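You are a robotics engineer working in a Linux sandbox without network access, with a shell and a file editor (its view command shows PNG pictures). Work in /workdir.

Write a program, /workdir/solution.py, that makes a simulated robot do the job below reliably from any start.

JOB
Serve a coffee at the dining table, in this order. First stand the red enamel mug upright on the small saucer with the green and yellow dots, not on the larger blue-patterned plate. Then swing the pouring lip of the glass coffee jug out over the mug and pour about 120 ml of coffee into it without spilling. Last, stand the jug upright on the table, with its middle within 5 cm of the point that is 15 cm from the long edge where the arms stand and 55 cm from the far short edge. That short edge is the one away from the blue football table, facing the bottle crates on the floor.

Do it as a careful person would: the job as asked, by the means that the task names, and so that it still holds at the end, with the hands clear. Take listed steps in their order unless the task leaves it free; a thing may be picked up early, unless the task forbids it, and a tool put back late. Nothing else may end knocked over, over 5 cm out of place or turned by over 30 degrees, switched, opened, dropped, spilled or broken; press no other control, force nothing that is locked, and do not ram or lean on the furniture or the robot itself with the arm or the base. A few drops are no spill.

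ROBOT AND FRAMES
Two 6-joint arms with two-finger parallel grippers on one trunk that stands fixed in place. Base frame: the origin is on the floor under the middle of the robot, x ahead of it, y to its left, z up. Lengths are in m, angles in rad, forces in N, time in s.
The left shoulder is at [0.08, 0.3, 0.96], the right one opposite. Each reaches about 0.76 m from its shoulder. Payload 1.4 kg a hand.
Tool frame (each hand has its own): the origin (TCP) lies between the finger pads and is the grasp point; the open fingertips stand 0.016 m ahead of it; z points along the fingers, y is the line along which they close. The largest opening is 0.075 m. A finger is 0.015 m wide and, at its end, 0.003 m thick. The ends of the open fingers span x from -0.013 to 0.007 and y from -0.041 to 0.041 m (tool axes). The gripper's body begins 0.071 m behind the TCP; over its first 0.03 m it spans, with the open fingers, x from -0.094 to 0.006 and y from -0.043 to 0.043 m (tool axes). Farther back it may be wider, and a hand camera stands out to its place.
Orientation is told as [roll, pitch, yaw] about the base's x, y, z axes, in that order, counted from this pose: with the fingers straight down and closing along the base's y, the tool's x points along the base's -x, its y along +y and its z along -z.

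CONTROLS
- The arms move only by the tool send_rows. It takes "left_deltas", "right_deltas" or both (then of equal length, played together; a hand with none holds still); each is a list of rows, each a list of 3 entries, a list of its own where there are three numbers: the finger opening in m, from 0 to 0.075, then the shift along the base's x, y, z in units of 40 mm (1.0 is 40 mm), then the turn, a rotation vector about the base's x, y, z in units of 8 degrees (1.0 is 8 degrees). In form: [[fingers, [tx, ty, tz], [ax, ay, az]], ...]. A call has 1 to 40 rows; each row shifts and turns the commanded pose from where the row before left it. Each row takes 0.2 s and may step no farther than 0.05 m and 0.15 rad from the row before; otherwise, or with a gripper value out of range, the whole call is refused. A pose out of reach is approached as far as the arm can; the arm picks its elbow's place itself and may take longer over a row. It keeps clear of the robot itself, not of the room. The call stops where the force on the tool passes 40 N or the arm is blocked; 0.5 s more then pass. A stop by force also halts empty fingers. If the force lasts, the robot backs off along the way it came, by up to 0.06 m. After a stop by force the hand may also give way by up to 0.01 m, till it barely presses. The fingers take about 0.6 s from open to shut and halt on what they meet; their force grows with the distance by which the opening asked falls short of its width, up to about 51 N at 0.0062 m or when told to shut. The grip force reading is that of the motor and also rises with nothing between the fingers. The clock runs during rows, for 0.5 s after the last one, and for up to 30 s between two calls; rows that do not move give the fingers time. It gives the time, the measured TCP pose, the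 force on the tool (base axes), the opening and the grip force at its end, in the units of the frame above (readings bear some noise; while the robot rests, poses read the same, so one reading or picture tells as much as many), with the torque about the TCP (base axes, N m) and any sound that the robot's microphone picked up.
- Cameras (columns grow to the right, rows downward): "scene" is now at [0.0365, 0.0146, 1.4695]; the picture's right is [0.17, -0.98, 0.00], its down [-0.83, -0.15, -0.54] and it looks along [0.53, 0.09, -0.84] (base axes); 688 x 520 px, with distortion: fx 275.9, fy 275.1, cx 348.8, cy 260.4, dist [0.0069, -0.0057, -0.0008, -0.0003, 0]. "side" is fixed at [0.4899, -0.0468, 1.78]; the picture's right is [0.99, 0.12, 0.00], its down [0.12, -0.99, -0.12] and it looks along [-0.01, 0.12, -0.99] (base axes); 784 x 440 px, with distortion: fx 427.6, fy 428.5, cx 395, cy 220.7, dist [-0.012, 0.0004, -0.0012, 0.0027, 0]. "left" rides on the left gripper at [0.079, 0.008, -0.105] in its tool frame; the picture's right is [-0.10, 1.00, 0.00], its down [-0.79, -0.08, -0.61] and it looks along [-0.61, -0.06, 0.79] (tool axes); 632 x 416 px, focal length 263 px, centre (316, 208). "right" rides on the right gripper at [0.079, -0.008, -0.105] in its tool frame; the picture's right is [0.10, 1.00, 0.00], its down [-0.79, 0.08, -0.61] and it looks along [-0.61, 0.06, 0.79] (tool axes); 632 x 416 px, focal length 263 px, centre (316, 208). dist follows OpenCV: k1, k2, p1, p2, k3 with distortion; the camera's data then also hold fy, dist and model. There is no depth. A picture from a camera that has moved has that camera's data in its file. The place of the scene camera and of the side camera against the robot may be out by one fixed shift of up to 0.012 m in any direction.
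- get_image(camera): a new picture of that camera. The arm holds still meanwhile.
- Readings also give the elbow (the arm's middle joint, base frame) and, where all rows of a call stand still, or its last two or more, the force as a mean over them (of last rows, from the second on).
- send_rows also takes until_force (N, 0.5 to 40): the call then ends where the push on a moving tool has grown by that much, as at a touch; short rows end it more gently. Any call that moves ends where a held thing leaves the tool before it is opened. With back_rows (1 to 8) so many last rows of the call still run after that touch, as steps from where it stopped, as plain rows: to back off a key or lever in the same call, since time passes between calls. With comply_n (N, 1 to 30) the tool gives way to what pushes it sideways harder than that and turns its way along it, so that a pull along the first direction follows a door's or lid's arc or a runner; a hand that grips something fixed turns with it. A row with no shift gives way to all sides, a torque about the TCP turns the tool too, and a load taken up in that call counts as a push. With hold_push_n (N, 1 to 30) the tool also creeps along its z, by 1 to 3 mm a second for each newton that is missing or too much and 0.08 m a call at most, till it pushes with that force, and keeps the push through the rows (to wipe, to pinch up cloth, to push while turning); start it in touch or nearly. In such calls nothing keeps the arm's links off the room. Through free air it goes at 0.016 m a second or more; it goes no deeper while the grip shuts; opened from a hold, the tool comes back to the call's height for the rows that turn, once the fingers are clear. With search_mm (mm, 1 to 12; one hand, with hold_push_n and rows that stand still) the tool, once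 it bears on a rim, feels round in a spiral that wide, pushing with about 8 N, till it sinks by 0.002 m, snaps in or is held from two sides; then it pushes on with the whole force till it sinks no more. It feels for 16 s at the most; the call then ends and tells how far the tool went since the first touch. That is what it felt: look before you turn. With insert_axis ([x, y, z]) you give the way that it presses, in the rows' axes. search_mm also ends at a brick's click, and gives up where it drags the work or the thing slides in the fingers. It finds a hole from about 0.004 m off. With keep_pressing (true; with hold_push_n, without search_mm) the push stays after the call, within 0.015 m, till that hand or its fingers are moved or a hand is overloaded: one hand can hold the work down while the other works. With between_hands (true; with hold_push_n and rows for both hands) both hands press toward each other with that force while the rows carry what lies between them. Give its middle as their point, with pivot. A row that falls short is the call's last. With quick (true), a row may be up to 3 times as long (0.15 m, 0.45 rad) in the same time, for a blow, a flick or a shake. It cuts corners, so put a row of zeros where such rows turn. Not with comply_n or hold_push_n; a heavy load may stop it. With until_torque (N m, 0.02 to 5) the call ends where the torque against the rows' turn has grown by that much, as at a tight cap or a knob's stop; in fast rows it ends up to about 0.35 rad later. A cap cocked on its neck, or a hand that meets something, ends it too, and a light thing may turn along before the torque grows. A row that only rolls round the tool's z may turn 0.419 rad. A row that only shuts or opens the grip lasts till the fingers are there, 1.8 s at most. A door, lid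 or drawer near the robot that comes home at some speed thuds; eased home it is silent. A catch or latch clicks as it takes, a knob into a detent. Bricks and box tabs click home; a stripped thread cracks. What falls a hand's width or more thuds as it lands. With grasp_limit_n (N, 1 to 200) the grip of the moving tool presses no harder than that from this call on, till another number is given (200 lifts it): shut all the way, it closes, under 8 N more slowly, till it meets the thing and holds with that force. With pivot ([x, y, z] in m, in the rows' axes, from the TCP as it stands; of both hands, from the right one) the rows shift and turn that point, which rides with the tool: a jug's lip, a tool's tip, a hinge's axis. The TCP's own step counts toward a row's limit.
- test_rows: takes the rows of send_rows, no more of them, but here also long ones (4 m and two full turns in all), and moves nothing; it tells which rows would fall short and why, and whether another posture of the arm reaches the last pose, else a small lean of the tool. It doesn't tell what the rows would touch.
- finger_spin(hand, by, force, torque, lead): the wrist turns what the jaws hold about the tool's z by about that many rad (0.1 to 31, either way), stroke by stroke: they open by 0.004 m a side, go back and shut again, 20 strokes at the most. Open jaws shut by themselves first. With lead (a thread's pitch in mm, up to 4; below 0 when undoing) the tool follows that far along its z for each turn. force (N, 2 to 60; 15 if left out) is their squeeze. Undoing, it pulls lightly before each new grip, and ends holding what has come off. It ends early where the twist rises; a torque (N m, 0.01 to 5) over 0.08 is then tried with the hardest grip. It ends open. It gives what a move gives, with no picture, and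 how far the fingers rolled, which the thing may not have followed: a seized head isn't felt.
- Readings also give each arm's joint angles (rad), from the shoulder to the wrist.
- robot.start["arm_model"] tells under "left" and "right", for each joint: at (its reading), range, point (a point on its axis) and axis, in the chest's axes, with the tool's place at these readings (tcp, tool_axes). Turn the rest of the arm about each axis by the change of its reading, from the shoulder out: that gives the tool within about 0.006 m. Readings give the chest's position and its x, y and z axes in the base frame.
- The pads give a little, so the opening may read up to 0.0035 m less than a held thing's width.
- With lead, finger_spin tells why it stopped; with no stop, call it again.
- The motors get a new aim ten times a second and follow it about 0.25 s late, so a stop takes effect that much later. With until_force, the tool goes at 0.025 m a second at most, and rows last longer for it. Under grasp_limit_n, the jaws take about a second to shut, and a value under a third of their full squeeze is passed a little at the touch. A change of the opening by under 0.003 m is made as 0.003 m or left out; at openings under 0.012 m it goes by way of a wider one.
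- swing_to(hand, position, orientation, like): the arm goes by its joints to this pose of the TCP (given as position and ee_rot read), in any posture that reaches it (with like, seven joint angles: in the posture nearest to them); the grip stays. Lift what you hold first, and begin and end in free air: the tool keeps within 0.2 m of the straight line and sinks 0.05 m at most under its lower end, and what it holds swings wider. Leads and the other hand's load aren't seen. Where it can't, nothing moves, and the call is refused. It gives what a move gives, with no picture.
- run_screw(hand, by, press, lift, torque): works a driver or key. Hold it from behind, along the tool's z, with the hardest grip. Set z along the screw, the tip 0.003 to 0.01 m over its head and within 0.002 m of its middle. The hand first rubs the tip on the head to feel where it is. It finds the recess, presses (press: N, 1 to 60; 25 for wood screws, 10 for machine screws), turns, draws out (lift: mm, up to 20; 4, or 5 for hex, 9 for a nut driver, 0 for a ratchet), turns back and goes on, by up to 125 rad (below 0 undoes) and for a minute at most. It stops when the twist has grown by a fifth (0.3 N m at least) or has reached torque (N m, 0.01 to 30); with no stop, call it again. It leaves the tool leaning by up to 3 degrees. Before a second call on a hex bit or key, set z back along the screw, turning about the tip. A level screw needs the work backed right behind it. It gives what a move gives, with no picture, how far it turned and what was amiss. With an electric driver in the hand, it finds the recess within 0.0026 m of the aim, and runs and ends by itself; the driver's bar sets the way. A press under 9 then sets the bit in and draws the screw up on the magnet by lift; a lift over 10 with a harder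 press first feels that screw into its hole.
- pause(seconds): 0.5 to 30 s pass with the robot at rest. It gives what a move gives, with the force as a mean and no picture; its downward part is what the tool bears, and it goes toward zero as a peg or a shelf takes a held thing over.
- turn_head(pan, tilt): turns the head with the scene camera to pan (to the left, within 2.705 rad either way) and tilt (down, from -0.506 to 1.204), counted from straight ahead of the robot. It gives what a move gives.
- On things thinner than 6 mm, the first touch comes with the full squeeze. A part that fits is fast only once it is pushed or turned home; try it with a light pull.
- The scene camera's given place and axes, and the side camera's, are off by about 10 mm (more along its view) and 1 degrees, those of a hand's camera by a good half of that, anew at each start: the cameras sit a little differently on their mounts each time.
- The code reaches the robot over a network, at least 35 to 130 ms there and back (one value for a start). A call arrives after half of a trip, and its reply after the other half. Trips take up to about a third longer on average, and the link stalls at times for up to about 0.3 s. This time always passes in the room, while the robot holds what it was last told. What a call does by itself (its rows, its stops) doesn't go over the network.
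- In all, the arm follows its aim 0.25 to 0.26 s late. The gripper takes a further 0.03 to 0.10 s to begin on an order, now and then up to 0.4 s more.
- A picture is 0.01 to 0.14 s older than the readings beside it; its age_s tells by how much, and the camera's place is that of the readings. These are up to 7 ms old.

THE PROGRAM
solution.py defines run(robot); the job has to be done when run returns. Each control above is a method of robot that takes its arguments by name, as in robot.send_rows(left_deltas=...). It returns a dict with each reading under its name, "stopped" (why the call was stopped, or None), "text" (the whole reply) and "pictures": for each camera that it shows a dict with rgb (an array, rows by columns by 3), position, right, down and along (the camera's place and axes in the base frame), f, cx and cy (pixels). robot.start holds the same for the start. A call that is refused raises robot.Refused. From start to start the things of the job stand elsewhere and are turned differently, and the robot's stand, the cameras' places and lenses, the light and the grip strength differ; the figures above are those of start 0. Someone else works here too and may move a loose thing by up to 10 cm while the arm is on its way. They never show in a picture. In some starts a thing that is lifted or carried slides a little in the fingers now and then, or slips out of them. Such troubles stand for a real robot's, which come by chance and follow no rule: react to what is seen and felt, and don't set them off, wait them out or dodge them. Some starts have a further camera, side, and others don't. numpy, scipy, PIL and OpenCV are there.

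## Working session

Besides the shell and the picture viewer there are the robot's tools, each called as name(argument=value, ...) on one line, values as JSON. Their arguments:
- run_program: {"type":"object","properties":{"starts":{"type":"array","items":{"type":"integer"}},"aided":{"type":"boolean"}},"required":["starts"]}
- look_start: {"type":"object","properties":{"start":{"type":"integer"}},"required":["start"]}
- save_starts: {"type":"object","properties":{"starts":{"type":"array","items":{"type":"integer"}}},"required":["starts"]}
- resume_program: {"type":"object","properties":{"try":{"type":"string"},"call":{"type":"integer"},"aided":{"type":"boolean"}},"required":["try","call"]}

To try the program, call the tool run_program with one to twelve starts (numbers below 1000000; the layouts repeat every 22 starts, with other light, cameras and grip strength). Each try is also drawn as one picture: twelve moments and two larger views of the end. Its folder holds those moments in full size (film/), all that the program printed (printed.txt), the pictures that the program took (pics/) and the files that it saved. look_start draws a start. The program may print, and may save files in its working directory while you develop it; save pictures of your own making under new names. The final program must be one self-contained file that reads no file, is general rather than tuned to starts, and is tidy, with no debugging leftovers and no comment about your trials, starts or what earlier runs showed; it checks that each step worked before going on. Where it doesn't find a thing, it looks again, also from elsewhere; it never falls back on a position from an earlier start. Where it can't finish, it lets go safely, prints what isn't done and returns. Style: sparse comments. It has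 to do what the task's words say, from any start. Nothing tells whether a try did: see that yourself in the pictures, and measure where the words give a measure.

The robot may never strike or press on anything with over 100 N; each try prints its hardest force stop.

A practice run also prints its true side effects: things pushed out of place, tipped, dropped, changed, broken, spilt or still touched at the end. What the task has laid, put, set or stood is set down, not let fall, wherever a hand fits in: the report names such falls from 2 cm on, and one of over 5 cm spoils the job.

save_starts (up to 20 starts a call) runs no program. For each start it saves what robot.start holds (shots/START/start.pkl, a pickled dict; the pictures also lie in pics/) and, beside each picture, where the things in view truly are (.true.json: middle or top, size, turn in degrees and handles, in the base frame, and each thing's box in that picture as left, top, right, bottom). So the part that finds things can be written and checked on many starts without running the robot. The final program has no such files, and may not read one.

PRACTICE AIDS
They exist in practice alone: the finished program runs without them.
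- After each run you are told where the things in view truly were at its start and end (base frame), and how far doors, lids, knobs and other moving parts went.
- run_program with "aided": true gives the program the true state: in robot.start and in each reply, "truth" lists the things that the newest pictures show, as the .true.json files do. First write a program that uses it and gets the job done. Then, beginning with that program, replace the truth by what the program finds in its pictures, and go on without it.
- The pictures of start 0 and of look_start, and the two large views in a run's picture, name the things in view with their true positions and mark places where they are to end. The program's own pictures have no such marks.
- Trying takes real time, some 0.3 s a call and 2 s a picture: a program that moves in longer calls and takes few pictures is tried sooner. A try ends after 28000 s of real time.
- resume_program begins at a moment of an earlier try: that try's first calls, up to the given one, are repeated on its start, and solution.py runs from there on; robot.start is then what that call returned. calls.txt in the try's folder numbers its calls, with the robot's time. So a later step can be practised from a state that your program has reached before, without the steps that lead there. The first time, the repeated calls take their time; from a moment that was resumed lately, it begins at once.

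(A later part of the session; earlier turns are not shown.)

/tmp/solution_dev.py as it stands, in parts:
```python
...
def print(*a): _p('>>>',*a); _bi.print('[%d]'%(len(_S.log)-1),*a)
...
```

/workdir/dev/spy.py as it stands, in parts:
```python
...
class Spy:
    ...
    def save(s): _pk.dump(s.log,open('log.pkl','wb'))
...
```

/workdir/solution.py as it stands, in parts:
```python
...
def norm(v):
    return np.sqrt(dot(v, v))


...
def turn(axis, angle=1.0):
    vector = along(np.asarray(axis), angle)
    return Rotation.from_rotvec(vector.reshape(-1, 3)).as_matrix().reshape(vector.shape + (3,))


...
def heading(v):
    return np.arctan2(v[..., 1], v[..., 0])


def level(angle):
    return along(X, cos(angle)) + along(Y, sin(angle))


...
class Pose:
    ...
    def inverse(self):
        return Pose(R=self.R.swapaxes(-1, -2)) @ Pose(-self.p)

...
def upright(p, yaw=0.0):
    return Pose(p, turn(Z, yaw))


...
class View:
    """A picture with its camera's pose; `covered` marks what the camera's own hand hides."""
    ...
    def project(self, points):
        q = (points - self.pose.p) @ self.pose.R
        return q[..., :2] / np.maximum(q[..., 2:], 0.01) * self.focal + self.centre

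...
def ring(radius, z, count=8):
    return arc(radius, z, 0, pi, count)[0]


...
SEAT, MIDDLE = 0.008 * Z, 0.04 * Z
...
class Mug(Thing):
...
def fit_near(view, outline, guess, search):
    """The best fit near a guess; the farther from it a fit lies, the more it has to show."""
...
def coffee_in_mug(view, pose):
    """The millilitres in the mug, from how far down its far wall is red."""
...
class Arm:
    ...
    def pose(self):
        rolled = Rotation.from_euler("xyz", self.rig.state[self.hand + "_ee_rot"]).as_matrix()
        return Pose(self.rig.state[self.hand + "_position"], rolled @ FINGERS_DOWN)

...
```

run_program(starts=[169,170,171,172,173,174,175,176,177,178,179,180], aided=false)

```text
start 169: the program ran to its end; ended at 189 s after 98 calls; force stops 0; side effects: none; picture: runs/090_start169/film.png
truly, at the start (base frame, m): enamel mug middle [0.561, 0.198, 0.799], turned 27.0 degrees; painted saucer middle [0.552, 0.021, 0.772], turned -105.0 degrees; coffee jug middle [0.617, -0.304, 0.812], turned -105.0 degrees; dining table top [0.9, -0.15, 0.76], turned 0.0 degrees; four-six domino middle [0.623, -0.525, 0.765], turned 146.0 degrees; blue-rimmed glass middle [0.725, 0.47, 0.818], turned 10.0 degrees; six-six domino middle [0.702, -0.514, 0.765], turned -169.0 degrees; blank-one domino middle [0.628, -0.606, 0.765], turned -111.0 degrees; green chilli sauce bottle middle [0.784, 0.18, 0.837], turned -90.0 degrees; one-three domino middle [0.71, -0.598, 0.765], turned 95.0 degrees
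truly, at the end (base frame, m): enamel mug middle [0.566, 0.021, 0.807], turned 19.0 degrees; painted saucer middle [0.552, 0.021, 0.772], turned -105.0 degrees; coffee jug middle [0.604, -0.325, 0.812], turned -80.0 degrees; dining table top [0.9, -0.15, 0.76], turned 0.0 degrees

start 170: the program ran to its end; ended at 197 s after 102 calls; force stops 0; side effects: none; picture: runs/090_start170/film.png
truly, at the start (base frame, m): enamel mug middle [0.551, 0.201, 0.799], turned 127.0 degrees; painted saucer middle [0.559, -0.03, 0.772], turned 180.0 degrees; coffee jug middle [0.592, -0.32, 0.812], turned -178.0 degrees; dining table top [0.9, -0.15, 0.76], turned 0.0 degrees; four-six domino middle [0.623, -0.525, 0.765], turned 146.0 degrees; blue-rimmed glass middle [0.725, 0.47, 0.818], turned 10.0 degrees; six-six domino middle [0.702, -0.514, 0.765], turned -169.0 degrees; blank-one domino middle [0.628, -0.606, 0.765], turned -111.0 degrees; one-three domino middle [0.71, -0.598, 0.765], turned 95.0 degrees
truly, at the end (base frame, m): enamel mug middle [0.54, -0.036, 0.807], turned 173.0 degrees; painted saucer middle [0.559, -0.03, 0.772], turned 180.0 degrees; coffee jug middle [0.621, -0.33, 0.812], turned 2.0 degrees; dining table top [0.9, -0.15, 0.76], turned 0.0 degrees

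start 171: the program ran to its end; ended at 187 s after 98 calls; force stops 0; side effects: none; picture: runs/090_start171/film.png
truly, at the start (base frame, m): enamel mug middle [0.6, 0.158, 0.799], turned -132.0 degrees; painted saucer middle [0.527, -0.032, 0.772], turned -119.0 degrees; coffee jug middle [0.501, -0.272, 0.812], turned 103.0 degrees; dining table top [0.85, -0.2, 0.76], turned 0.0 degrees; blue-rimmed glass middle [0.675, 0.42, 0.818], turned 10.0 degrees; four-six domino middle [0.573, -0.575, 0.765], turned 146.0 degrees; six-six domino middle [0.652, -0.564, 0.765], turned -169.0 degrees; green chilli sauce bottle middle [0.747, 0.13, 0.837], turned -90.0 degrees; palm basket middle [0.747, -0.1, 0.796], turned 0.0 degrees; tostada middle [0.747, -0.1, 0.783], turned 180.0 degrees; tostada middle [0.747, -0.1, 0.779], turned 0.0 degrees; tostada middle [0.747, -0.1, 0.771], turned -144.0 degrees; blank-one domino middle [0.578, -0.656, 0.765], turned -111.0 degrees; blank-two domino middle [0.735, -0.568, 0.765], turned 143.0 degrees
truly, at the end (base frame, m): enamel mug middle [0.507, -0.038, 0.807], turned -177.0 degrees; painted saucer middle [0.527, -0.032, 0.772], turned -119.0 degrees; coffee jug middle [0.581, -0.367, 0.812], turned -91.0 degrees; dining table top [0.85, -0.2, 0.76], turned 0.0 degrees; four-six domino middle [0.573, -0.575, 0.765], turned 146.0 degrees

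start 172: the program ran to its end; ended at 188 s after 93 calls; force stops 0; side effects: none; picture: runs/090_start172/film.png
truly, at the start (base frame, m): enamel mug middle [0.639, 0.245, 0.799], turned -7.0 degrees; painted saucer middle [0.532, -0.026, 0.772], turned -122.0 degrees; coffee jug middle [0.517, -0.297, 0.812], turned -99.0 degrees; four-six domino middle [0.573, -0.525, 0.765], turned 146.0 degrees; blue-rimmed glass middle [0.675, 0.47, 0.818], turned 10.0 degrees; six-six domino middle [0.652, -0.514, 0.765], turned -169.0 degrees; blank-one domino middle [0.578, -0.606, 0.765], turned -111.0 degrees; one-three domino middle [0.66, -0.598, 0.765], turned 95.0 degrees; blank-two domino middle [0.735, -0.518, 0.765], turned 143.0 degrees; green chilli sauce bottle middle [0.791, 0.18, 0.837], turned -90.0 degrees; one-two domino middle [0.586, -0.686, 0.765], turned 72.0 degrees
truly, at the end (base frame, m): enamel mug middle [0.543, -0.033, 0.807], turned -3.0 degrees; painted saucer middle [0.532, -0.026, 0.772], turned -122.0 degrees; coffee jug middle [0.575, -0.321, 0.812], turned 19.0 degrees; four-six domino middle [0.573, -0.525, 0.765], turned 146.0 degrees; blank-one domino middle [0.578, -0.606, 0.765], turned -111.0 degrees

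start 173: the program ran to its end; ended at 153 s after 75 calls; force stops 0; side effects: none; picture: runs/090_start173/film.png
truly, at the start (base frame, m): enamel mug middle [0.585, 0.147, 0.799], turned -97.0 degrees; painted saucer middle [0.459, -0.161, 0.772], turned -123.0 degrees; coffee jug middle [0.57, -0.466, 0.812], turned -3.0 degrees; dining table top [0.8, -0.35, 0.76], turned 0.0 degrees; blue-rimmed glass middle [0.625, 0.27, 0.818], turned 10.0 degrees; palm basket middle [0.8, -0.195, 0.796], turned 0.0 degrees; tostada middle [0.8, -0.195, 0.783], turned -180.0 degrees; tostada middle [0.8, -0.195, 0.779], turned 0.0 degrees; tostada middle [0.8, -0.195, 0.771], turned -144.0 degrees
truly, at the end (base frame, m): enamel mug middle [0.437, -0.165, 0.807], turned -178.0 degrees; painted saucer middle [0.459, -0.161, 0.772], turned -123.0 degrees; coffee jug middle [0.517, -0.541, 0.812], turned -19.0 degrees; dining table top [0.8, -0.35, 0.76], turned 0.0 degrees

start 174: the program ran to its end; ended at 266 s after 136 calls; force stops 0; side effects: none; picture: runs/090_start174/film.png
truly, at the start (base frame, m): enamel mug middle [0.522, -0.006, 0.799], turned -1.0 degrees; painted saucer middle [0.486, -0.161, 0.772], turned 69.0 degrees; coffee jug middle [0.467, -0.447, 0.812], turned 173.0 degrees; dining table top [0.8, -0.2, 0.76], turned 0.0 degrees; blue-rimmed glass middle [0.625, 0.42, 0.818], turned 10.0 degrees; four-six domino middle [0.523, -0.575, 0.765], turned 146.0 degrees; six-six domino middle [0.602, -0.564, 0.765], turned -169.0 degrees; blank-one domino middle [0.528, -0.656, 0.765], turned -111.0 degrees; blank-two domino middle [0.685, -0.568, 0.765], turned 143.0 degrees; citronella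 candle middle [0.8, 0.25, 0.802], turned 0.0 degrees; palm basket middle [0.8, -0.239, 0.796], turned 0.0 degrees; tostada middle [0.8, -0.239, 0.783], turned -180.0 degrees; tostada middle [0.8, -0.239, 0.779], turned 0.0 degrees; one-three domino middle [0.61, -0.648, 0.765], turned 95.0 degrees; tostada middle [0.8, -0.239, 0.771], turned -144.0 degrees
truly, at the end (base frame, m): enamel mug middle [0.498, -0.169, 0.807], turned -6.0 degrees; painted saucer middle [0.486, -0.161, 0.772], turned 69.0 degrees; coffee jug middle [0.528, -0.381, 0.812], turned 0.0 degrees; dining table top [0.8, -0.2, 0.76], turned 0.0 degrees; four-six domino middle [0.523, -0.575, 0.765], turned 146.0 degrees; blank-one domino middle [0.528, -0.656, 0.765], turned -111.0 degrees

start 175: the program ran to its end; ended at 262 s after 135 calls; force stops 0; side effects: none; picture: runs/090_start175/film.png
truly, at the start (base frame, m): enamel mug middle [0.607, 0.286, 0.799], turned -71.0 degrees; painted saucer middle [0.546, 0.055, 0.772], turned -82.0 degrees; coffee jug middle [0.594, -0.184, 0.812], turned -28.0 degrees; dining table top [0.9, -0.05, 0.76], turned 0.0 degrees; four-six domino middle [0.623, -0.425, 0.765], turned 146.0 degrees; blank-one domino middle [0.628, -0.506, 0.765], turned -111.0 degrees; six-six domino middle [0.702, -0.414, 0.765], turned -169.0 degrees; one-three domino middle [0.71, -0.498, 0.765], turned 95.0 degrees; one-two domino middle [0.636, -0.586, 0.765], turned 72.0 degrees; green chilli sauce bottle middle [0.808, 0.28, 0.837], turned -90.0 degrees; blank-two domino middle [0.785, -0.418, 0.765], turned 143.0 degrees; blue-rimmed glass middle [0.725, 0.57, 0.818], turned 10.0 degrees; two-five domino middle [0.713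, -0.583, 0.765], turned 116.0 degrees; two-six domino middle [0.625, -0.668, 0.765], turned 58.0 degrees
truly, at the end (base frame, m): enamel mug middle [0.557, 0.047, 0.807], turned -6.0 degrees; painted saucer middle [0.546, 0.055, 0.772], turned -82.0 degrees; coffee jug middle [0.62, -0.231, 0.812], turned 39.0 degrees; dining table top [0.9, -0.05, 0.76], turned 0.0 degrees

start 176: the program ran to its end; ended at 152 s after 74 calls; force stops 0; side effects: none; picture: runs/090_start176/film.png
truly, at the start (base frame, m): enamel mug middle [0.479, 0.267, 0.799], turned -42.0 degrees; painted saucer middle [0.509, 0.034, 0.772], turned -30.0 degrees; coffee jug middle [0.663, -0.167, 0.812], turned -56.0 degrees; dining table top [0.813, 0.177, 0.76], turned 45.0 degrees; green chilli sauce bottle middle [0.558, 0.388, 0.837], turned -45.0 degrees; citronella candle middle [0.495, 0.495, 0.802], turned 45.0 degrees; blue-rimmed glass middle [0.251, 0.491, 0.818], turned 55.0 degrees; palm basket middle [0.721, 0.226, 0.796], turned 45.0 degrees; tostada middle [0.721, 0.225, 0.783], turned -135.0 degrees; tostada middle [0.72, 0.225, 0.779], turned 45.0 degrees; tostada middle [0.721, 0.225, 0.775], turned 81.0 degrees; tostada middle [0.72, 0.226, 0.771], turned -99.0 degrees; tostada middle [0.721, 0.226, 0.767], turned -171.0 degrees
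truly, at the end (base frame, m): enamel mug middle [0.519, 0.04, 0.807], turned 39.0 degrees; painted saucer middle [0.509, 0.034, 0.772], turned -30.0 degrees; coffee jug middle [0.733, -0.152, 0.812], turned -29.0 degrees; dining table top [0.813, 0.177, 0.76], turned 45.0 degrees; blue-rimmed glass middle [0.251, 0.491, 0.818], turned 55.0 degrees; citronella candle middle [0.495, 0.495, 0.802], turned 45.0 degrees; green chilli sauce bottle middle [0.558, 0.388, 0.837], turned -45.0 degrees; blue-rimmed glass middle [0.499, 0.739, 0.818], turned -136.0 degrees

start 177: the program ran to its end; ended at 256 s after 142 calls; force stops 0; side effects: none; picture: runs/090_start177/film.png
truly, at the start (base frame, m): enamel mug middle [0.534, 0.272, 0.799], turned 64.0 degrees; painted saucer middle [0.551, 0.085, 0.772], turned -96.0 degrees; coffee jug middle [0.558, -0.121, 0.812], turned -1.0 degrees; dining table top [0.9, -0.05, 0.76], turned 0.0 degrees; four-six domino middle [0.623, -0.425, 0.765], turned 146.0 degrees; blank-one domino middle [0.628, -0.506, 0.765], turned -111.0 degrees; six-six domino middle [0.702, -0.414, 0.765], turned -169.0 degrees; one-three domino middle [0.71, -0.498, 0.765], turned 95.0 degrees; one-two domino middle [0.636, -0.586, 0.765], turned 72.0 degrees; green chilli sauce bottle middle [0.781, 0.28, 0.837], turned -90.0 degrees; blank-two domino middle [0.785, -0.418, 0.765], turned 143.0 degrees; blue-rimmed glass middle [0.725, 0.57, 0.818], turned 10.0 degrees; two-five domino middle [0.713, -0.583, 0.765], turned 116.0 degrees; two-six domino middle [0.625, -0.668, 0.765], turned 58.0 degrees
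truly, at the end (base frame, m): enamel mug middle [0.561, 0.08, 0.807], turned -5.0 degrees; painted saucer middle [0.551, 0.085, 0.772], turned -96.0 degrees; coffee jug middle [0.605, -0.223, 0.812], turned -62.0 degrees; dining table top [0.9, -0.05, 0.76], turned 0.0 degrees

start 178: the program ran to its end; ended at 219 s after 116 calls; force stops 0; side effects: none; picture: runs/090_start178/film.png
truly, at the start (base frame, m): enamel mug middle [0.516, 0.253, 0.799], turned -177.0 degrees; painted saucer middle [0.576, -0.089, 0.772], turned -133.0 degrees; coffee jug middle [0.666, -0.274, 0.812], turned -89.0 degrees; dining table top [0.85, -0.15, 0.76], turned 0.0 degrees; four-six domino middle [0.573, -0.525, 0.765], turned 146.0 degrees; blue-rimmed glass middle [0.675, 0.47, 0.818], turned 10.0 degrees; six-six domino middle [0.652, -0.514, 0.765], turned -169.0 degrees; blank-one domino middle [0.578, -0.606, 0.765], turned -111.0 degrees; one-three domino middle [0.66, -0.598, 0.765], turned 95.0 degrees; blank-two domino middle [0.735, -0.518, 0.765], turned 143.0 degrees; one-two domino middle [0.586, -0.686, 0.765], turned 72.0 degrees
truly, at the end (base frame, m): enamel mug middle [0.559, -0.1, 0.807], turned -162.0 degrees; painted saucer middle [0.576, -0.089, 0.772], turned -133.0 degrees; coffee jug middle [0.577, -0.326, 0.812], turned 22.0 degrees; dining table top [0.85, -0.15, 0.76], turned 0.0 degrees; four-six domino middle [0.573, -0.525, 0.765], turned 146.0 degrees; blank-one domino middle [0.578, -0.606, 0.765], turned -111.0 degrees
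the right arm stopped: stopped in row 18 (right hand): the held thing left the tool; the commanded pose is now the measured one

start 179: the program ran to its end; ended at 190 s after 95 calls; force stops 0; side effects: none; picture: runs/090_start179/film.png
truly, at the start (base frame, m): enamel mug middle [0.653, 0.267, 0.799], turned 140.0 degrees; painted saucer middle [0.543, -0.04, 0.772], turned 166.0 degrees; coffee jug middle [0.5, -0.261, 0.812], turned -151.0 degrees; dining table top [0.85, -0.15, 0.76], turned 0.0 degrees; four-six domino middle [0.573, -0.525, 0.765], turned 146.0 degrees; blue-rimmed glass middle [0.675, 0.47, 0.818], turned 10.0 degrees; six-six domino middle [0.652, -0.514, 0.765], turned -169.0 degrees; blank-one domino middle [0.578, -0.606, 0.765], turned -111.0 degrees; one-three domino middle [0.66, -0.598, 0.765], turned 95.0 degrees; one-two domino middle [0.586, -0.686, 0.765], turned 72.0 degrees
truly, at the end (base frame, m): enamel mug middle [0.517, -0.045, 0.807], turned 176.0 degrees; painted saucer middle [0.543, -0.04, 0.772], turned 166.0 degrees; coffee jug middle [0.555, -0.324, 0.812], turned -81.0 degrees; dining table top [0.85, -0.15, 0.76], turned 0.0 degrees; four-six domino middle [0.573, -0.525, 0.765], turned 146.0 degrees; blank-one domino middle [0.578, -0.606, 0.765], turned -111.0 degrees

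start 180: the program ran to its end; ended at 204 s after 96 calls; force stops 0; side effects: none; picture: runs/090_start180/film.png
truly, at the start (base frame, m): enamel mug middle [0.631, 0.414, 0.799], turned -62.0 degrees; painted saucer middle [0.533, 0.186, 0.772], turned -159.0 degrees; coffee jug middle [0.682, -0.104, 0.812], turned 77.0 degrees; dining table top [0.85, 0.0, 0.76], turned 0.0 degrees; four-six domino middle [0.573, -0.375, 0.765], turned 146.0 degrees; blank-one domino middle [0.578, -0.456, 0.765], turned -111.0 degrees; six-six domino middle [0.652, -0.364, 0.765], turned -169.0 degrees; one-three domino middle [0.66, -0.448, 0.765], turned 95.0 degrees; one-two domino middle [0.586, -0.536, 0.765], turned 72.0 degrees; blank-two domino middle [0.735, -0.368, 0.765], turned 143.0 degrees; two-five domino middle [0.663, -0.533, 0.765], turned 116.0 degrees; two-six domino middle [0.575, -0.618, 0.765], turned 58.0 degrees; three-four domino middle [0.736, -0.45, 0.765], turned 100.0 degrees; blue-rimmed glass middle [0.675, 0.62, 0.818], turned 10.0 degrees; blank-three domino middle [0.735, -0.527, 0.765], turned 155.0 degrees; three-three domino middle [0.814, -0.367, 0.765], turned 149.0 degrees
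truly, at the end (base frame, m): enamel mug middle [0.546, 0.174, 0.807], turned -10.0 degrees; painted saucer middle [0.533, 0.186, 0.772], turned -159.0 degrees; coffee jug middle [0.577, -0.154, 0.812], turned -147.0 degrees; dining table top [0.85, 0.0, 0.76], turned 0.0 degrees; blank-one domino middle [0.578, -0.456, 0.765], turned -111.0 degrees; four-six domino middle [0.573, -0.375, 0.765], turned 146.0 degrees; one-two domino middle [0.586, -0.536, 0.765], turned 72.0 degrees; two-six domino middle [0.575, -0.618, 0.765], turned 58.0 degrees
```

```bash
cd /workdir && ls runs/090_start169 runs/090_start169/film && ls runs/090_start169/pics | tail -30 && cat runs/090_start*/printed.txt | head -40 && cat dev/digest.py
```

```text
runs/090_start169:
calls.txt
film
film.png
pics
printed.txt
solution.py

runs/090_start169/film:
00_0s.png
01_11s.png
02_25s.png
03_46s.png
04_61s.png
05_80s.png
06_93s.png
07_109s.png
08_127s.png
09_153s.png
10_173s.png
11_189s.png
069_right.json
069_right.png
076_scene.json
076_scene.png
079_right.json
079_right.png
082_right.json
082_right.png
086_right.json
086_right.png
088_right.json
088_right.png
090_right.json
090_right.png
096_left.json
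096_left.png
098_left.json
098_left.png
101_left.json
101_left.png
103_left.json
103_left.png
106_left.json
106_left.png
108_left.json
108_left.png
111_left.json
111_left.png
120_scene.json
120_scene.png
the right arm stopped: stopped in row 18 (right hand): the held thing left the tool; the commanded pose is now the measured one
# per-run end state from aided logs
import sys,glob,pickle,numpy as np,re
for r in sorted(sum((glob.glob('runs/%s_*'%a) for a in sys.argv[1:]),[])):
    L=pickle.load(open(r+'/log.pkl','rb')); T={}; S0={}
    for k,d in L:
        for t in d.get('truth',[]) or []: T[t['name']]=t; S0.setdefault(t['name'],t)
    lv=lambda a:np.array([np.cos(np.radians(a)),np.sin(np.radians(a))])
    m,s,j,tb=T['enamel mug'],T['painted saucer'],T['coffee jug'],T['dining table']
    c=tb.get('top',tb.get('centre')); goal=np.array(c[:2])-0.27*lv(tb['yaw'])-0.17*lv(tb['yaw']+90)
    ax=np.array(j['centre'][:2])+0.0275*lv(j['yaw']+90)
    me=np.array(m['centre'][:2])-0.0185*lv(m['yaw'])-s['centre'][:2]
    tr=open(r+'/trace.txt').read()
    moved=[(n,round(1000*np.linalg.norm(np.subtract(T[n]['centre'],S0[n]['centre'])))) for n in ('painted saucer',) ]
    print(r[5:],'mug',np.round(me*1000).astype(int),'t',m['tilt'],'jug box %d axis %d'%(1000*np.linalg.norm(j['centre'][:2]-goal),1000*np.linalg.norm(ax-goal)),'saucer moved',moved[0][1],re.search(r'ml \[.*',tr).group(0))
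```

View /workdir/runs/090_start178/film.png

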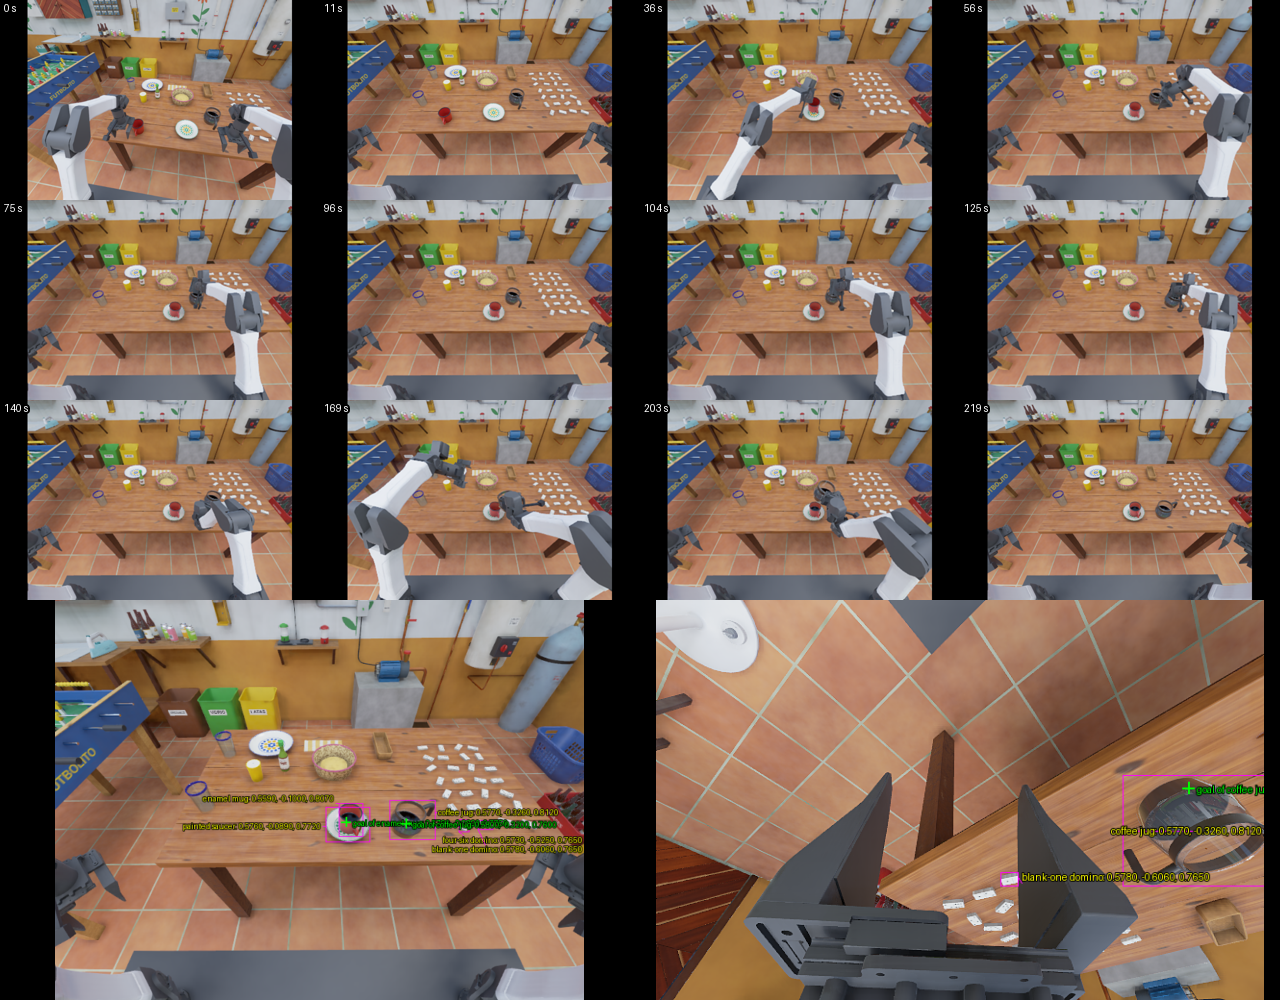

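```bash
cd /workdir && grep -n "class View" -A60 solution.py | head -120; grep -n "def coffee_in_mug" -A32 solution.py; cat runs/090_start169/pics/111_left.json; grep -n "def look" -A14 solution.py; grep -n "def calibrate" -A30 solution.py
```

```text
226:class View:
227-    """A picture with its camera's pose; `covered` marks what the camera's own hand hides."""
228-
229-    def __init__(self, picture):
230-        self.focal = np.array([picture["f"], picture.get("fy", picture["f"])])
231-        self.centre = np.array([picture["cx"], picture["cy"]])
232-        rgb = np.ascontiguousarray(picture["rgb"])
233-        if picture.get("dist") is not None:
234-            lens = np.array([[self.focal[0], 0, self.centre[0]], [0, self.focal[1], self.centre[1]], Z])
235-            rgb = cv2.undistort(rgb, lens, np.asarray(picture["dist"], float))
236-        self.rgb = cv2.GaussianBlur(rgb.astype(np.float32), (0, 0), 0.6)
237-        axes = np.array([picture["right"], picture["down"], picture["along"]]).T
238-        self.pose = Pose(picture["position"], turn(turn_vector(axes)))
239-        self.covered = np.ones(rgb.shape[:2], np.uint8)
240-        self.covered[3:-3, 3:-3] = 0
241-
242-    def project(self, points):
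243-        q = (points - self.pose.p) @ self.pose.R
244-        return q[..., :2] / np.maximum(q[..., 2:], 0.01) * self.focal + self.centre
245-
246-    def ray(self, pixels):
247-        q = (np.asarray(pixels) - self.centre) / self.focal
248-        return q @ self.pose.R[:, :2].T + self.pose.up
249-
250-    def colours(self, pixels, image=None):
251-        grid = pixels.reshape(len(pixels), -1, 2).astype(np.float32)
252-        image = self.rgb if image is None else image
253-        found = cv2.remap(image, grid, None, cv2.INTER_LINEAR, borderMode=cv2.BORDER_REPLICATE)
254-        return found.reshape(pixels.shape[:-1] + image.shape[2:])
255-
256-    def shows(self, pixels):
257-        u, v = np.moveaxis(np.clip(np.rint(pixels), 0, np.array(self.covered.shape[::-1]) - 1).astype(int), -1, 0)
258-        return self.covered[v, u] == 0
259-
260-    def cover(self, points):
261-        hull = cv2.convexHull(np.clip(self.project(points), -3000, 3000).astype(np.int32))
262-        cv2.fillConvexPoly(self.covered, hull, 1)
263-        cv2.polylines(self.covered, [hull], True, 1, 5)
264-
265-    def cover_balls(self, balls):
266-        for centre, radius in zip(balls[:, :3], balls[:, 3]):
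267-            if dot(centre - self.pose.p, self.pose.up) > radius:
268-                facing = between(Z, centre - self.pose.p)
269-                self.cover(centre + ring(radius, 0, 12) @ facing.T)
270-
271-
272-# An outline is an array of samples: point, tangent, inward direction, and the colour
273-# weights under which the inside is the brighter side.
274-DARK = (-1.0, 0.0, 0.0)
275-BLACK = (-0.17, -0.17, -0.17)
276-RED = (0.3, -1.0, 0.0)
277-COOL = (-0.6, 0.2, 0.7)
278-GREY = (-1.0, 0.0, 0.8)
279-DIM = (-0.4, -0.4, -0.4)
280-
281-
282-def shade(rgb, tints):
283-    """Brightness under these weights. Black has to be colourless as well as dark."""
284-    return dot(rgb, tints) - 0.6 * np.ptp(rgb, axis=-1) * (tints == BLACK).all(-1)
285-
286-
728:def coffee_in_mug(view, pose):
729-    """The millilitres in the mug, from how far down its far wall is red."""
730-    heights = np.arange(0.07, MUG_FLOOR, -0.0002)
731-    facing = heading(pose.inverse(view.pose.p))
732-    wall = pose(ring(MUG_BORE, 0, 72)[27:45] @ turn(Z, facing + pi).T + along(Z, heights)[:, None])
733-    r, g, _ = np.moveaxis(view.colours(view.project(wall)), -1, 0)
734-    red = np.median((r - g) / (r + g + 20), axis=1)
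735-    wet = heights[red < 0.45 * np.maximum.accumulate(red)]
736-    return 1e6 * pi * MUG_BORE ** 2 * (wet.max(initial=MUG_FLOOR) - MUG_FLOOR)
737-
738-# ---------------------------------------------------------------- the robot
739-
740-def step(a, b):
741-    return b.p - a.p, turn_vector(b.R @ a.R.T)
742-
743-
744-def stepped(pose, shift, twist):
745-    return Pose(pose.p + shift, turn(twist) @ pose.R)
746-
747-
748-def eased(knots, speed, spin, most):
749-    """Poses 0.2 s apart along straight legs, easing in and out; speed in m/s, spin in rad/s."""
750-    legs = [step(a, b) for a, b in zip(knots, knots[1:])]
751-    times = np.cumsum([0] + [max(norm(shift) / speed, norm(twist) / spin, 1e-3) for shift, twist in legs])
752-    ramp = min(3, int(times[-1] / 0.4))
753-    count = min(int(np.ceil(times[-1] / 0.2)) + ramp, most)
754-    pace = np.minimum(np.minimum(np.arange(1, count + 1), np.arange(count, 0, -1)), ramp + 1)
755-    path = []
756-    for t in times[-1] * np.cumsum(pace) / pace.sum():
757-        i = min(np.searchsorted(times, t), len(legs)) - 1
758-        part = (t - times[i]) / (times[i + 1] - times[i])
759-        path.append(stepped(knots[i], part * legs[i][0], part * legs[i][1]))
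760-    return path
{"position": [0.5469, 0.2973, 1.1454], "right": [0.5092, -0.2793, 0.814], "down": [-0.8572, -0.0806, 0.5085], "along": [-0.0765, -0.9568, -0.2805], "f": 263.0, "cx": 316.0, "cy": 208.0, "age_s": 0.026}871:    def look(self):
872-        view = View(self.rig.picture(self.hand))
873-        view.hand = view.pose @ camera_mount(self.hand).inverse
874-        view.pose = view.hand @ self.mount
875-        for solid in hand_solids(self.width):
876-            view.cover(view.hand(solid))
877-        return view
878-
879-
880-class Rig:
881-    def __init__(self, robot):
882-        self.robot, self.state = robot, dict(robot.start)
883-        self.arms = [Arm(self, hand) for hand in SIDE]
884-        self.head_mount = Pose()
885-
--
900:    def look(self, pan, tilt=0.85):
901-        if norm(np.subtract(self.state["head pan, tilt"], [pan, tilt])) > 0.02:
902-            self.call("turn_head", pan=float(pan), tilt=tilt)
903-        view = View(self.picture("scene"))
904-        view.pose = view.pose @ self.head_mount
905-        for arm in self.arms:
906-            view.cover_balls(arm_balls(arm.hand, arm.pose) + [0, 0, 0, 0.015])
907-        return view
908-
909-# ---------------------------------------------------------------- planning
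910-# An ease is 1 well within reach and clear of everything, and below 0 where a pose cannot be had.
911-
912-HEAD_POLE = np.array([[0, 0, z, 0.07] for z in np.arange(0.9, 1.6, 0.1)])
913-TRUNK_FRONT = 0.22
914-HOPELESS = 50
861:    def calibrate(self, pictures):
862-        """Find the camera on the hand, and what it can see past the open fingers."""
863-        fit = fit_mount(self.hand, pictures)
864-        if fit.quality > 0.3:
865-            self.mount = fit.pose
866-        self.lens = View(pictures[-1])
867-        self.lens.pose = self.mount
868-        for solid in hand_solids(OPEN):
869-            self.lens.cover(solid)
870-
871-    def look(self):
872-        view = View(self.rig.picture(self.hand))
873-        view.hand = view.pose @ camera_mount(self.hand).inverse
874-        view.pose = view.hand @ self.mount
875-        for solid in hand_solids(self.width):
876-            view.cover(view.hand(solid))
877-        return view
878-
879-
880-class Rig:
881-    def __init__(self, robot):
882-        self.robot, self.state = robot, dict(robot.start)
883-        self.arms = [Arm(self, hand) for hand in SIDE]
884-        self.head_mount = Pose()
885-
886-    def other(self, arm):
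887-        return self.arms[arm is self.arms[0]]
888-
889-    def call(self, control, **arguments):
890-        try:
891-            reply = getattr(self.robot, control)(**arguments)
```

```bash
cd /workdir && cat > dev/level.py <<'EOF'
# offline: coffee level from the last close view of each run, with a montage for checking by eye
import sys,glob,json,re,numpy as np,cv2
sys.path.insert(0,'/workdir')
import solution as S
from PIL import Image
def load(p):
    d=json.load(open(p[:-4]+'.json')); d['rgb']=np.array(Image.open(p).convert('RGB')); return d
tiles=[]
for r in sorted(sum((glob.glob('runs/%s_*'%a) for a in sys.argv[1:]),[]),key=lambda s:(s[5:8],int(s.split('start')[1]))):
    pics=sorted(p for p in glob.glob(r+'/pics/*.png') if 'left' in p or 'right' in p)
    # the watcher: a run of pictures by one hand from the same place
    pos=[np.array(json.load(open(p[:-4]+'.json'))['position']) for p in pics]
    idx=[i for i in range(2,len(pics)) if np.linalg.norm(pos[i]-pos[i-1])<0.003 and np.linalg.norm(pos[i]-pos[i-2])<0.003 and pos[i][2]>1.0]
    p=pics[idx[-1]]; d=load(p); v=S.View(d)
    mug=S.Mug()
    rgb=d['rgb'].astype(float); red=((rgb[...,0]>1.9*rgb[...,1])&(rgb[...,0]>1.9*rgb[...,2])&(rgb[...,0]>50)).astype(np.uint8)
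    n,lab,st,cen=cv2.connectedComponentsWithStats(cv2.morphologyEx(red,cv2.MORPH_CLOSE,np.ones((9,9),np.uint8)))
    best=S.NO_FIT
    for k in np.argsort(-st[1:,4])[:4]+1:
        ray=v.ray(cen[k]); 
        if ray[2]>-0.05: continue
        q=v.pose.p+ray*(0.81-v.pose.p[2])/ray[2]
        if np.linalg.norm(q-v.pose.p)>0.7: continue
        f=S.fit_near(v,mug.body,S.upright([q[0],q[1],S.TABLE_Z+S.SEAT[2]],0),S.FIRST_LOOK)
        f=S.fit_near(v,mug.body,f.pose,S.FIRST_LOOK)
        if f.quality>best.quality: best=f
    ml=S.coffee_in_mug(v,best.pose)
    print(r[5:],p.split('/')[-1],'q %.2f'%best.quality,'ml %.0f'%ml)
    c=v.project(best.pose(0.06*S.Z)); z=4; h=36
    x0,y0=int(c[0])-h,int(c[1])-h
    im=cv2.resize(cv2.copyMakeBorder(d['rgb'],100,100,100,100,0)[y0+100:y0+100+2*h,x0+100:x0+100+2*h],None,fx=z,fy=z,interpolation=cv2.INTER_CUBIC)
    im=(255*(im/255.)**0.6).astype(np.uint8)
    facing=S.heading(best.pose.inverse(v.pose.p))
    for vol,col in((90,(0,255,255)),(120,(0,255,0)),(150,(255,255,0))):
        hz=S.MUG_FLOOR+vol/1e6/np.pi/S.MUG_BORE**2
        w=best.pose(S.ring(S.MUG_BORE,hz,72)[24:49:4]@S.turn(S.Z,facing+np.pi).T)
        for u in v.project(w): cv2.circle(im,tuple(int(round(t)) for t in ((u-[x0,y0]+0.5)*z-0.5)),1,col,-1)
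    cv2.putText(im,'%s %.0f ml'%(r.split('start')[1],ml),(4,16),0,0.55,(255,255,255),2)
    tiles.append(im)
while len(tiles)%4: tiles.append(0*tiles[0])
Image.fromarray(np.vstack([np.hstack(tiles[i:i+4]) for i in range(0,len(tiles),4)])).save('v/level.png')
EOF
python dev/level.py 090
```

```text
090_start169 111_left.png q 0.74 ml 123
090_start170 115_left.png q 0.75 ml 115
090_start171 110_left.png q 0.71 ml 120
090_start172 105_left.png q 0.75 ml 121
090_start173 084_left.png q 0.67 ml 119
090_start174 155_left.png q 0.72 ml 125
090_start175 136_left.png q 0.69 ml 112
090_start176 083_left.png q 0.77 ml 119
090_start177 120_left.png q 0.74 ml 121
090_start178 132_left.png q 0.74 ml 124
090_start179 107_left.png q 0.73 ml 116
090_start180 110_right.png q 0.69 ml 126
```

View /workdir/v/level.png

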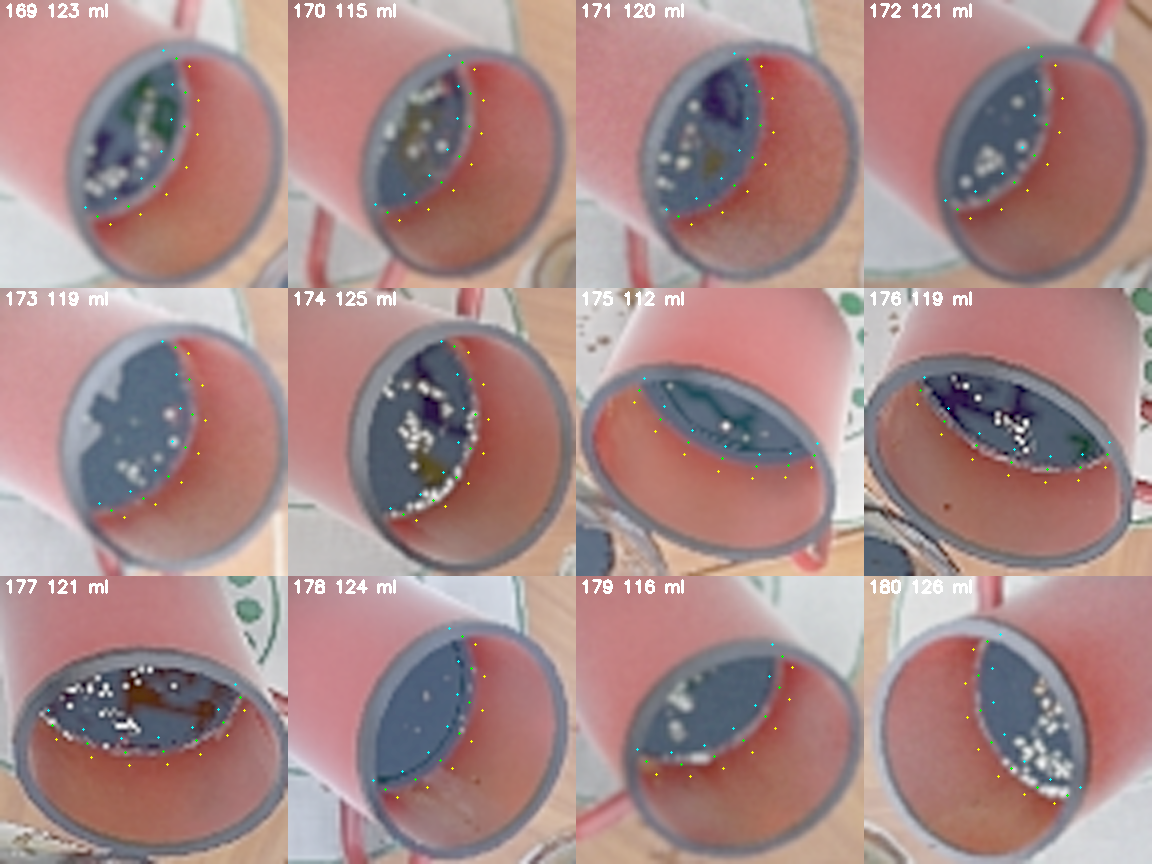

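```bash
cd /workdir && grep -n "def plan_carry" -B3 -A45 solution.py; grep -n "^LEAN\|^READY_TILT\|^LIFT" solution.py; grep -n "def stand_costs" -A14 solution.py; grep -n "def plan_pour" -A40 solution.py
```

```text
1205-    return stands[spare > 0.005], 60 * (0.035 - spare[spare > 0.005]).clip(0)
1206-
1207-
1208:def plan_carry(room, arm, jug, grip, stand, over, lean=LEAN):
1209-    """The jug's poses from just above its stand to over the mug, and their cost.
1210-
1211-    It leans back on the way, so that it stays on the fingers and keeps its coffee should the grip give.
1212-    """
1213-    rise, bow, hop, dip = combinations((0.04, 0.08, 0.12), (0, -0.05, 0.05), (0, 0.04), rad([0, 3, 6, 9]))
1214-    bows = along(room.table.R[:, 0], bow) + along(Z, hop)
1215-    routes = routes_from(stand, over.p, wrap(over.yaw - stand.yaw) + 0 * bow, bows)[:, [0, *range(len(PROGRESS))]]
1216-    heights = np.c_[0.03 + 0 * rise, np.outer(rise, 1 - PROGRESS)]
1217-    routes = (routes + along(Z, heights)) @ leaned(grip, lean, dip)[:, None]
1218-    ease = room.ease(arm, routes @ grip, [jug], Load(jug.weight, grip.inverse(MIDDLE))).min(1)
1219-    cost = strain(ease) + room.squeeze(jug, routes[:, 1:]) + 6 * (rise + abs(bow) + hop) + 12 * dip
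1220-    return routes[cost.argmin()], cost.min()
1221-
1222-# ---------------------------------------------------------------- the job
1223-
1224-WANTED_ML = 120
1225-ML_PER_RAD = 600
1226-JUG_GOAL = np.r_[np.array([0.15, 0.55]) - TABLE_HALF, 0]
1227-JUG_MIDDLE = -0.014 * X
1228-
1229-
1230-def on_table(pose):
1231-    return upright([*pose.p[:2], TABLE_Z], pose.yaw)
1232-
1233-
1234-def apart(a, b):
1235-    return norm((a.p - b.p)[..., :2])
1236-
1237-
1238-def parked(arm):
1239-    return as_right(arm.hand, Pose([0.21, -0.47, 0.97], pointing(-0.85, rad(84))))
1240-
1241-
1242-def see(view, thing, outline, guess, search, hint=None):
1243-    """The thing near where it is expected, or close by a hint, as a hand's camera sees it."""
1244-    fit = fit_near(view, outline, guess, search)
1245-    if hint:
1246-        fit = best_of([fit, fit_near(view, outline, hint, NEXT_LOOK)])
1247-    for axis in (X, -X, Y, -Y):
1248-        if fit.quality < 0.38:
1249-            fit = best_of([fit, fit_near(view, outline, guess.turned(turn(axis, 0.09), guess(CENTRE)), search)])
1250-    if fit.quality < (0.36 if search is FIRST_LOOK else 0.26) or norm(fit.pose.up - guess.up) > 0.35:
1251-        raise Trouble(f"the {thing.name} is not where it was expected")
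1252-    return fit.pose
1253-
917:READY_TILT, LEAN = rad(25), rad(14)
1187:def stand_costs(room, arm, jug, grip, stands, lean=LEAN):
1188-    """The cost of taking the jug up, or setting it down, by its handle at these poses."""
1189-    tools, load = stands @ grip, Load(jug.weight, grip.inverse(MIDDLE))
1190-    lifted = (stands + 0.03 * Z) @ leaned(grip, lean, rad(3)) @ grip
1191-    return strain(np.min([room.ease(arm, backed_off(tools), [jug]), room.ease(arm, tools, [jug], load),
1192-                          room.ease(arm, lifted, [jug], load)], 0))
1193-
1194-
1195-def fetch_costs(room, arm, jug, grip, stands):
1196-    """The cost of getting hold of the jug at these poses, by its handle or else by its rim."""
1197-    return np.minimum(stand_costs(room, arm, jug, grip, stands), remoteness(jug, stands))
1198-
1199-
1200-def free_stands(room, jug, place):
1201-    """Poses for the jug at and around a place, and how cramped each one is."""
1162:def plan_pour(room, jug, rim):
1163-    """Which hand pours, with which grip and toward where, so that the other can watch."""
1164-    options = []
1165-    for arm in room.rig.arms:
1166-        azimuths = -SIDE[arm.hand] * rad(np.arange(0, 150, 3))
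1167-        for dip in rad([0, 8, 16]):
1168-            grip = handle_grip(arm.hand, dip)
1169-            costs = pour_costs(room, arm, jug, rim, grip, azimuths) + fetch_costs(room, arm, jug, grip, jug.pose)
1170-            costs += 3.5 * (arm.hand == "left") - dip
1171-            options += [Pour(cost, arm, grip, azimuth) for cost, azimuth in zip(costs, azimuths) if cost < HOPELESS]
1172-    best = Pour(HOPELESS, None, None, None)
1173-    for option in sorted(options, key=lambda option: option.cost)[:32]:
1174-        if option.cost + 1 < best.cost:
1175-            cost = option.cost + watch_pour(room, option.arm, jug, rim, option.grip, option.azimuth)[1]
1176-            best = option._replace(cost=cost) if cost < best.cost else best
1177-    if not best.arm:
1178-        raise Trouble("neither hand can pour where the mug stands")
1179-    return best
1180-
1181-
1182-def leaned(grip, lean, dip):
1183-    """The jug leaned back in the hand, with the fingers dipped to spare the wrist."""
1184-    return tipped(-lean).turned(turn(unit(np.cross(Z, grip.up)), dip), grip.p)
1185-
1186-
1187-def stand_costs(room, arm, jug, grip, stands, lean=LEAN):
1188-    """The cost of taking the jug up, or setting it down, by its handle at these poses."""
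1189-    tools, load = stands @ grip, Load(jug.weight, grip.inverse(MIDDLE))
1190-    lifted = (stands + 0.03 * Z) @ leaned(grip, lean, rad(3)) @ grip
1191-    return strain(np.min([room.ease(arm, backed_off(tools), [jug]), room.ease(arm, tools, [jug], load),
1192-                          room.ease(arm, lifted, [jug], load)], 0))
1193-
1194-
1195-def fetch_costs(room, arm, jug, grip, stands):
1196-    """The cost of getting hold of the jug at these poses, by its handle or else by its rim."""
1197-    return np.minimum(stand_costs(room, arm, jug, grip, stands), remoteness(jug, stands))
1198-
1199-
1200-def free_stands(room, jug, place):
1201-    """Poses for the jug at and around a place, and how cramped each one is."""
1202-    x, y, yaw = combinations(np.arange(-4, 5) * 0.03, np.arange(-8, 9) * 0.04, rad(np.arange(-180, 180, 10)))
```

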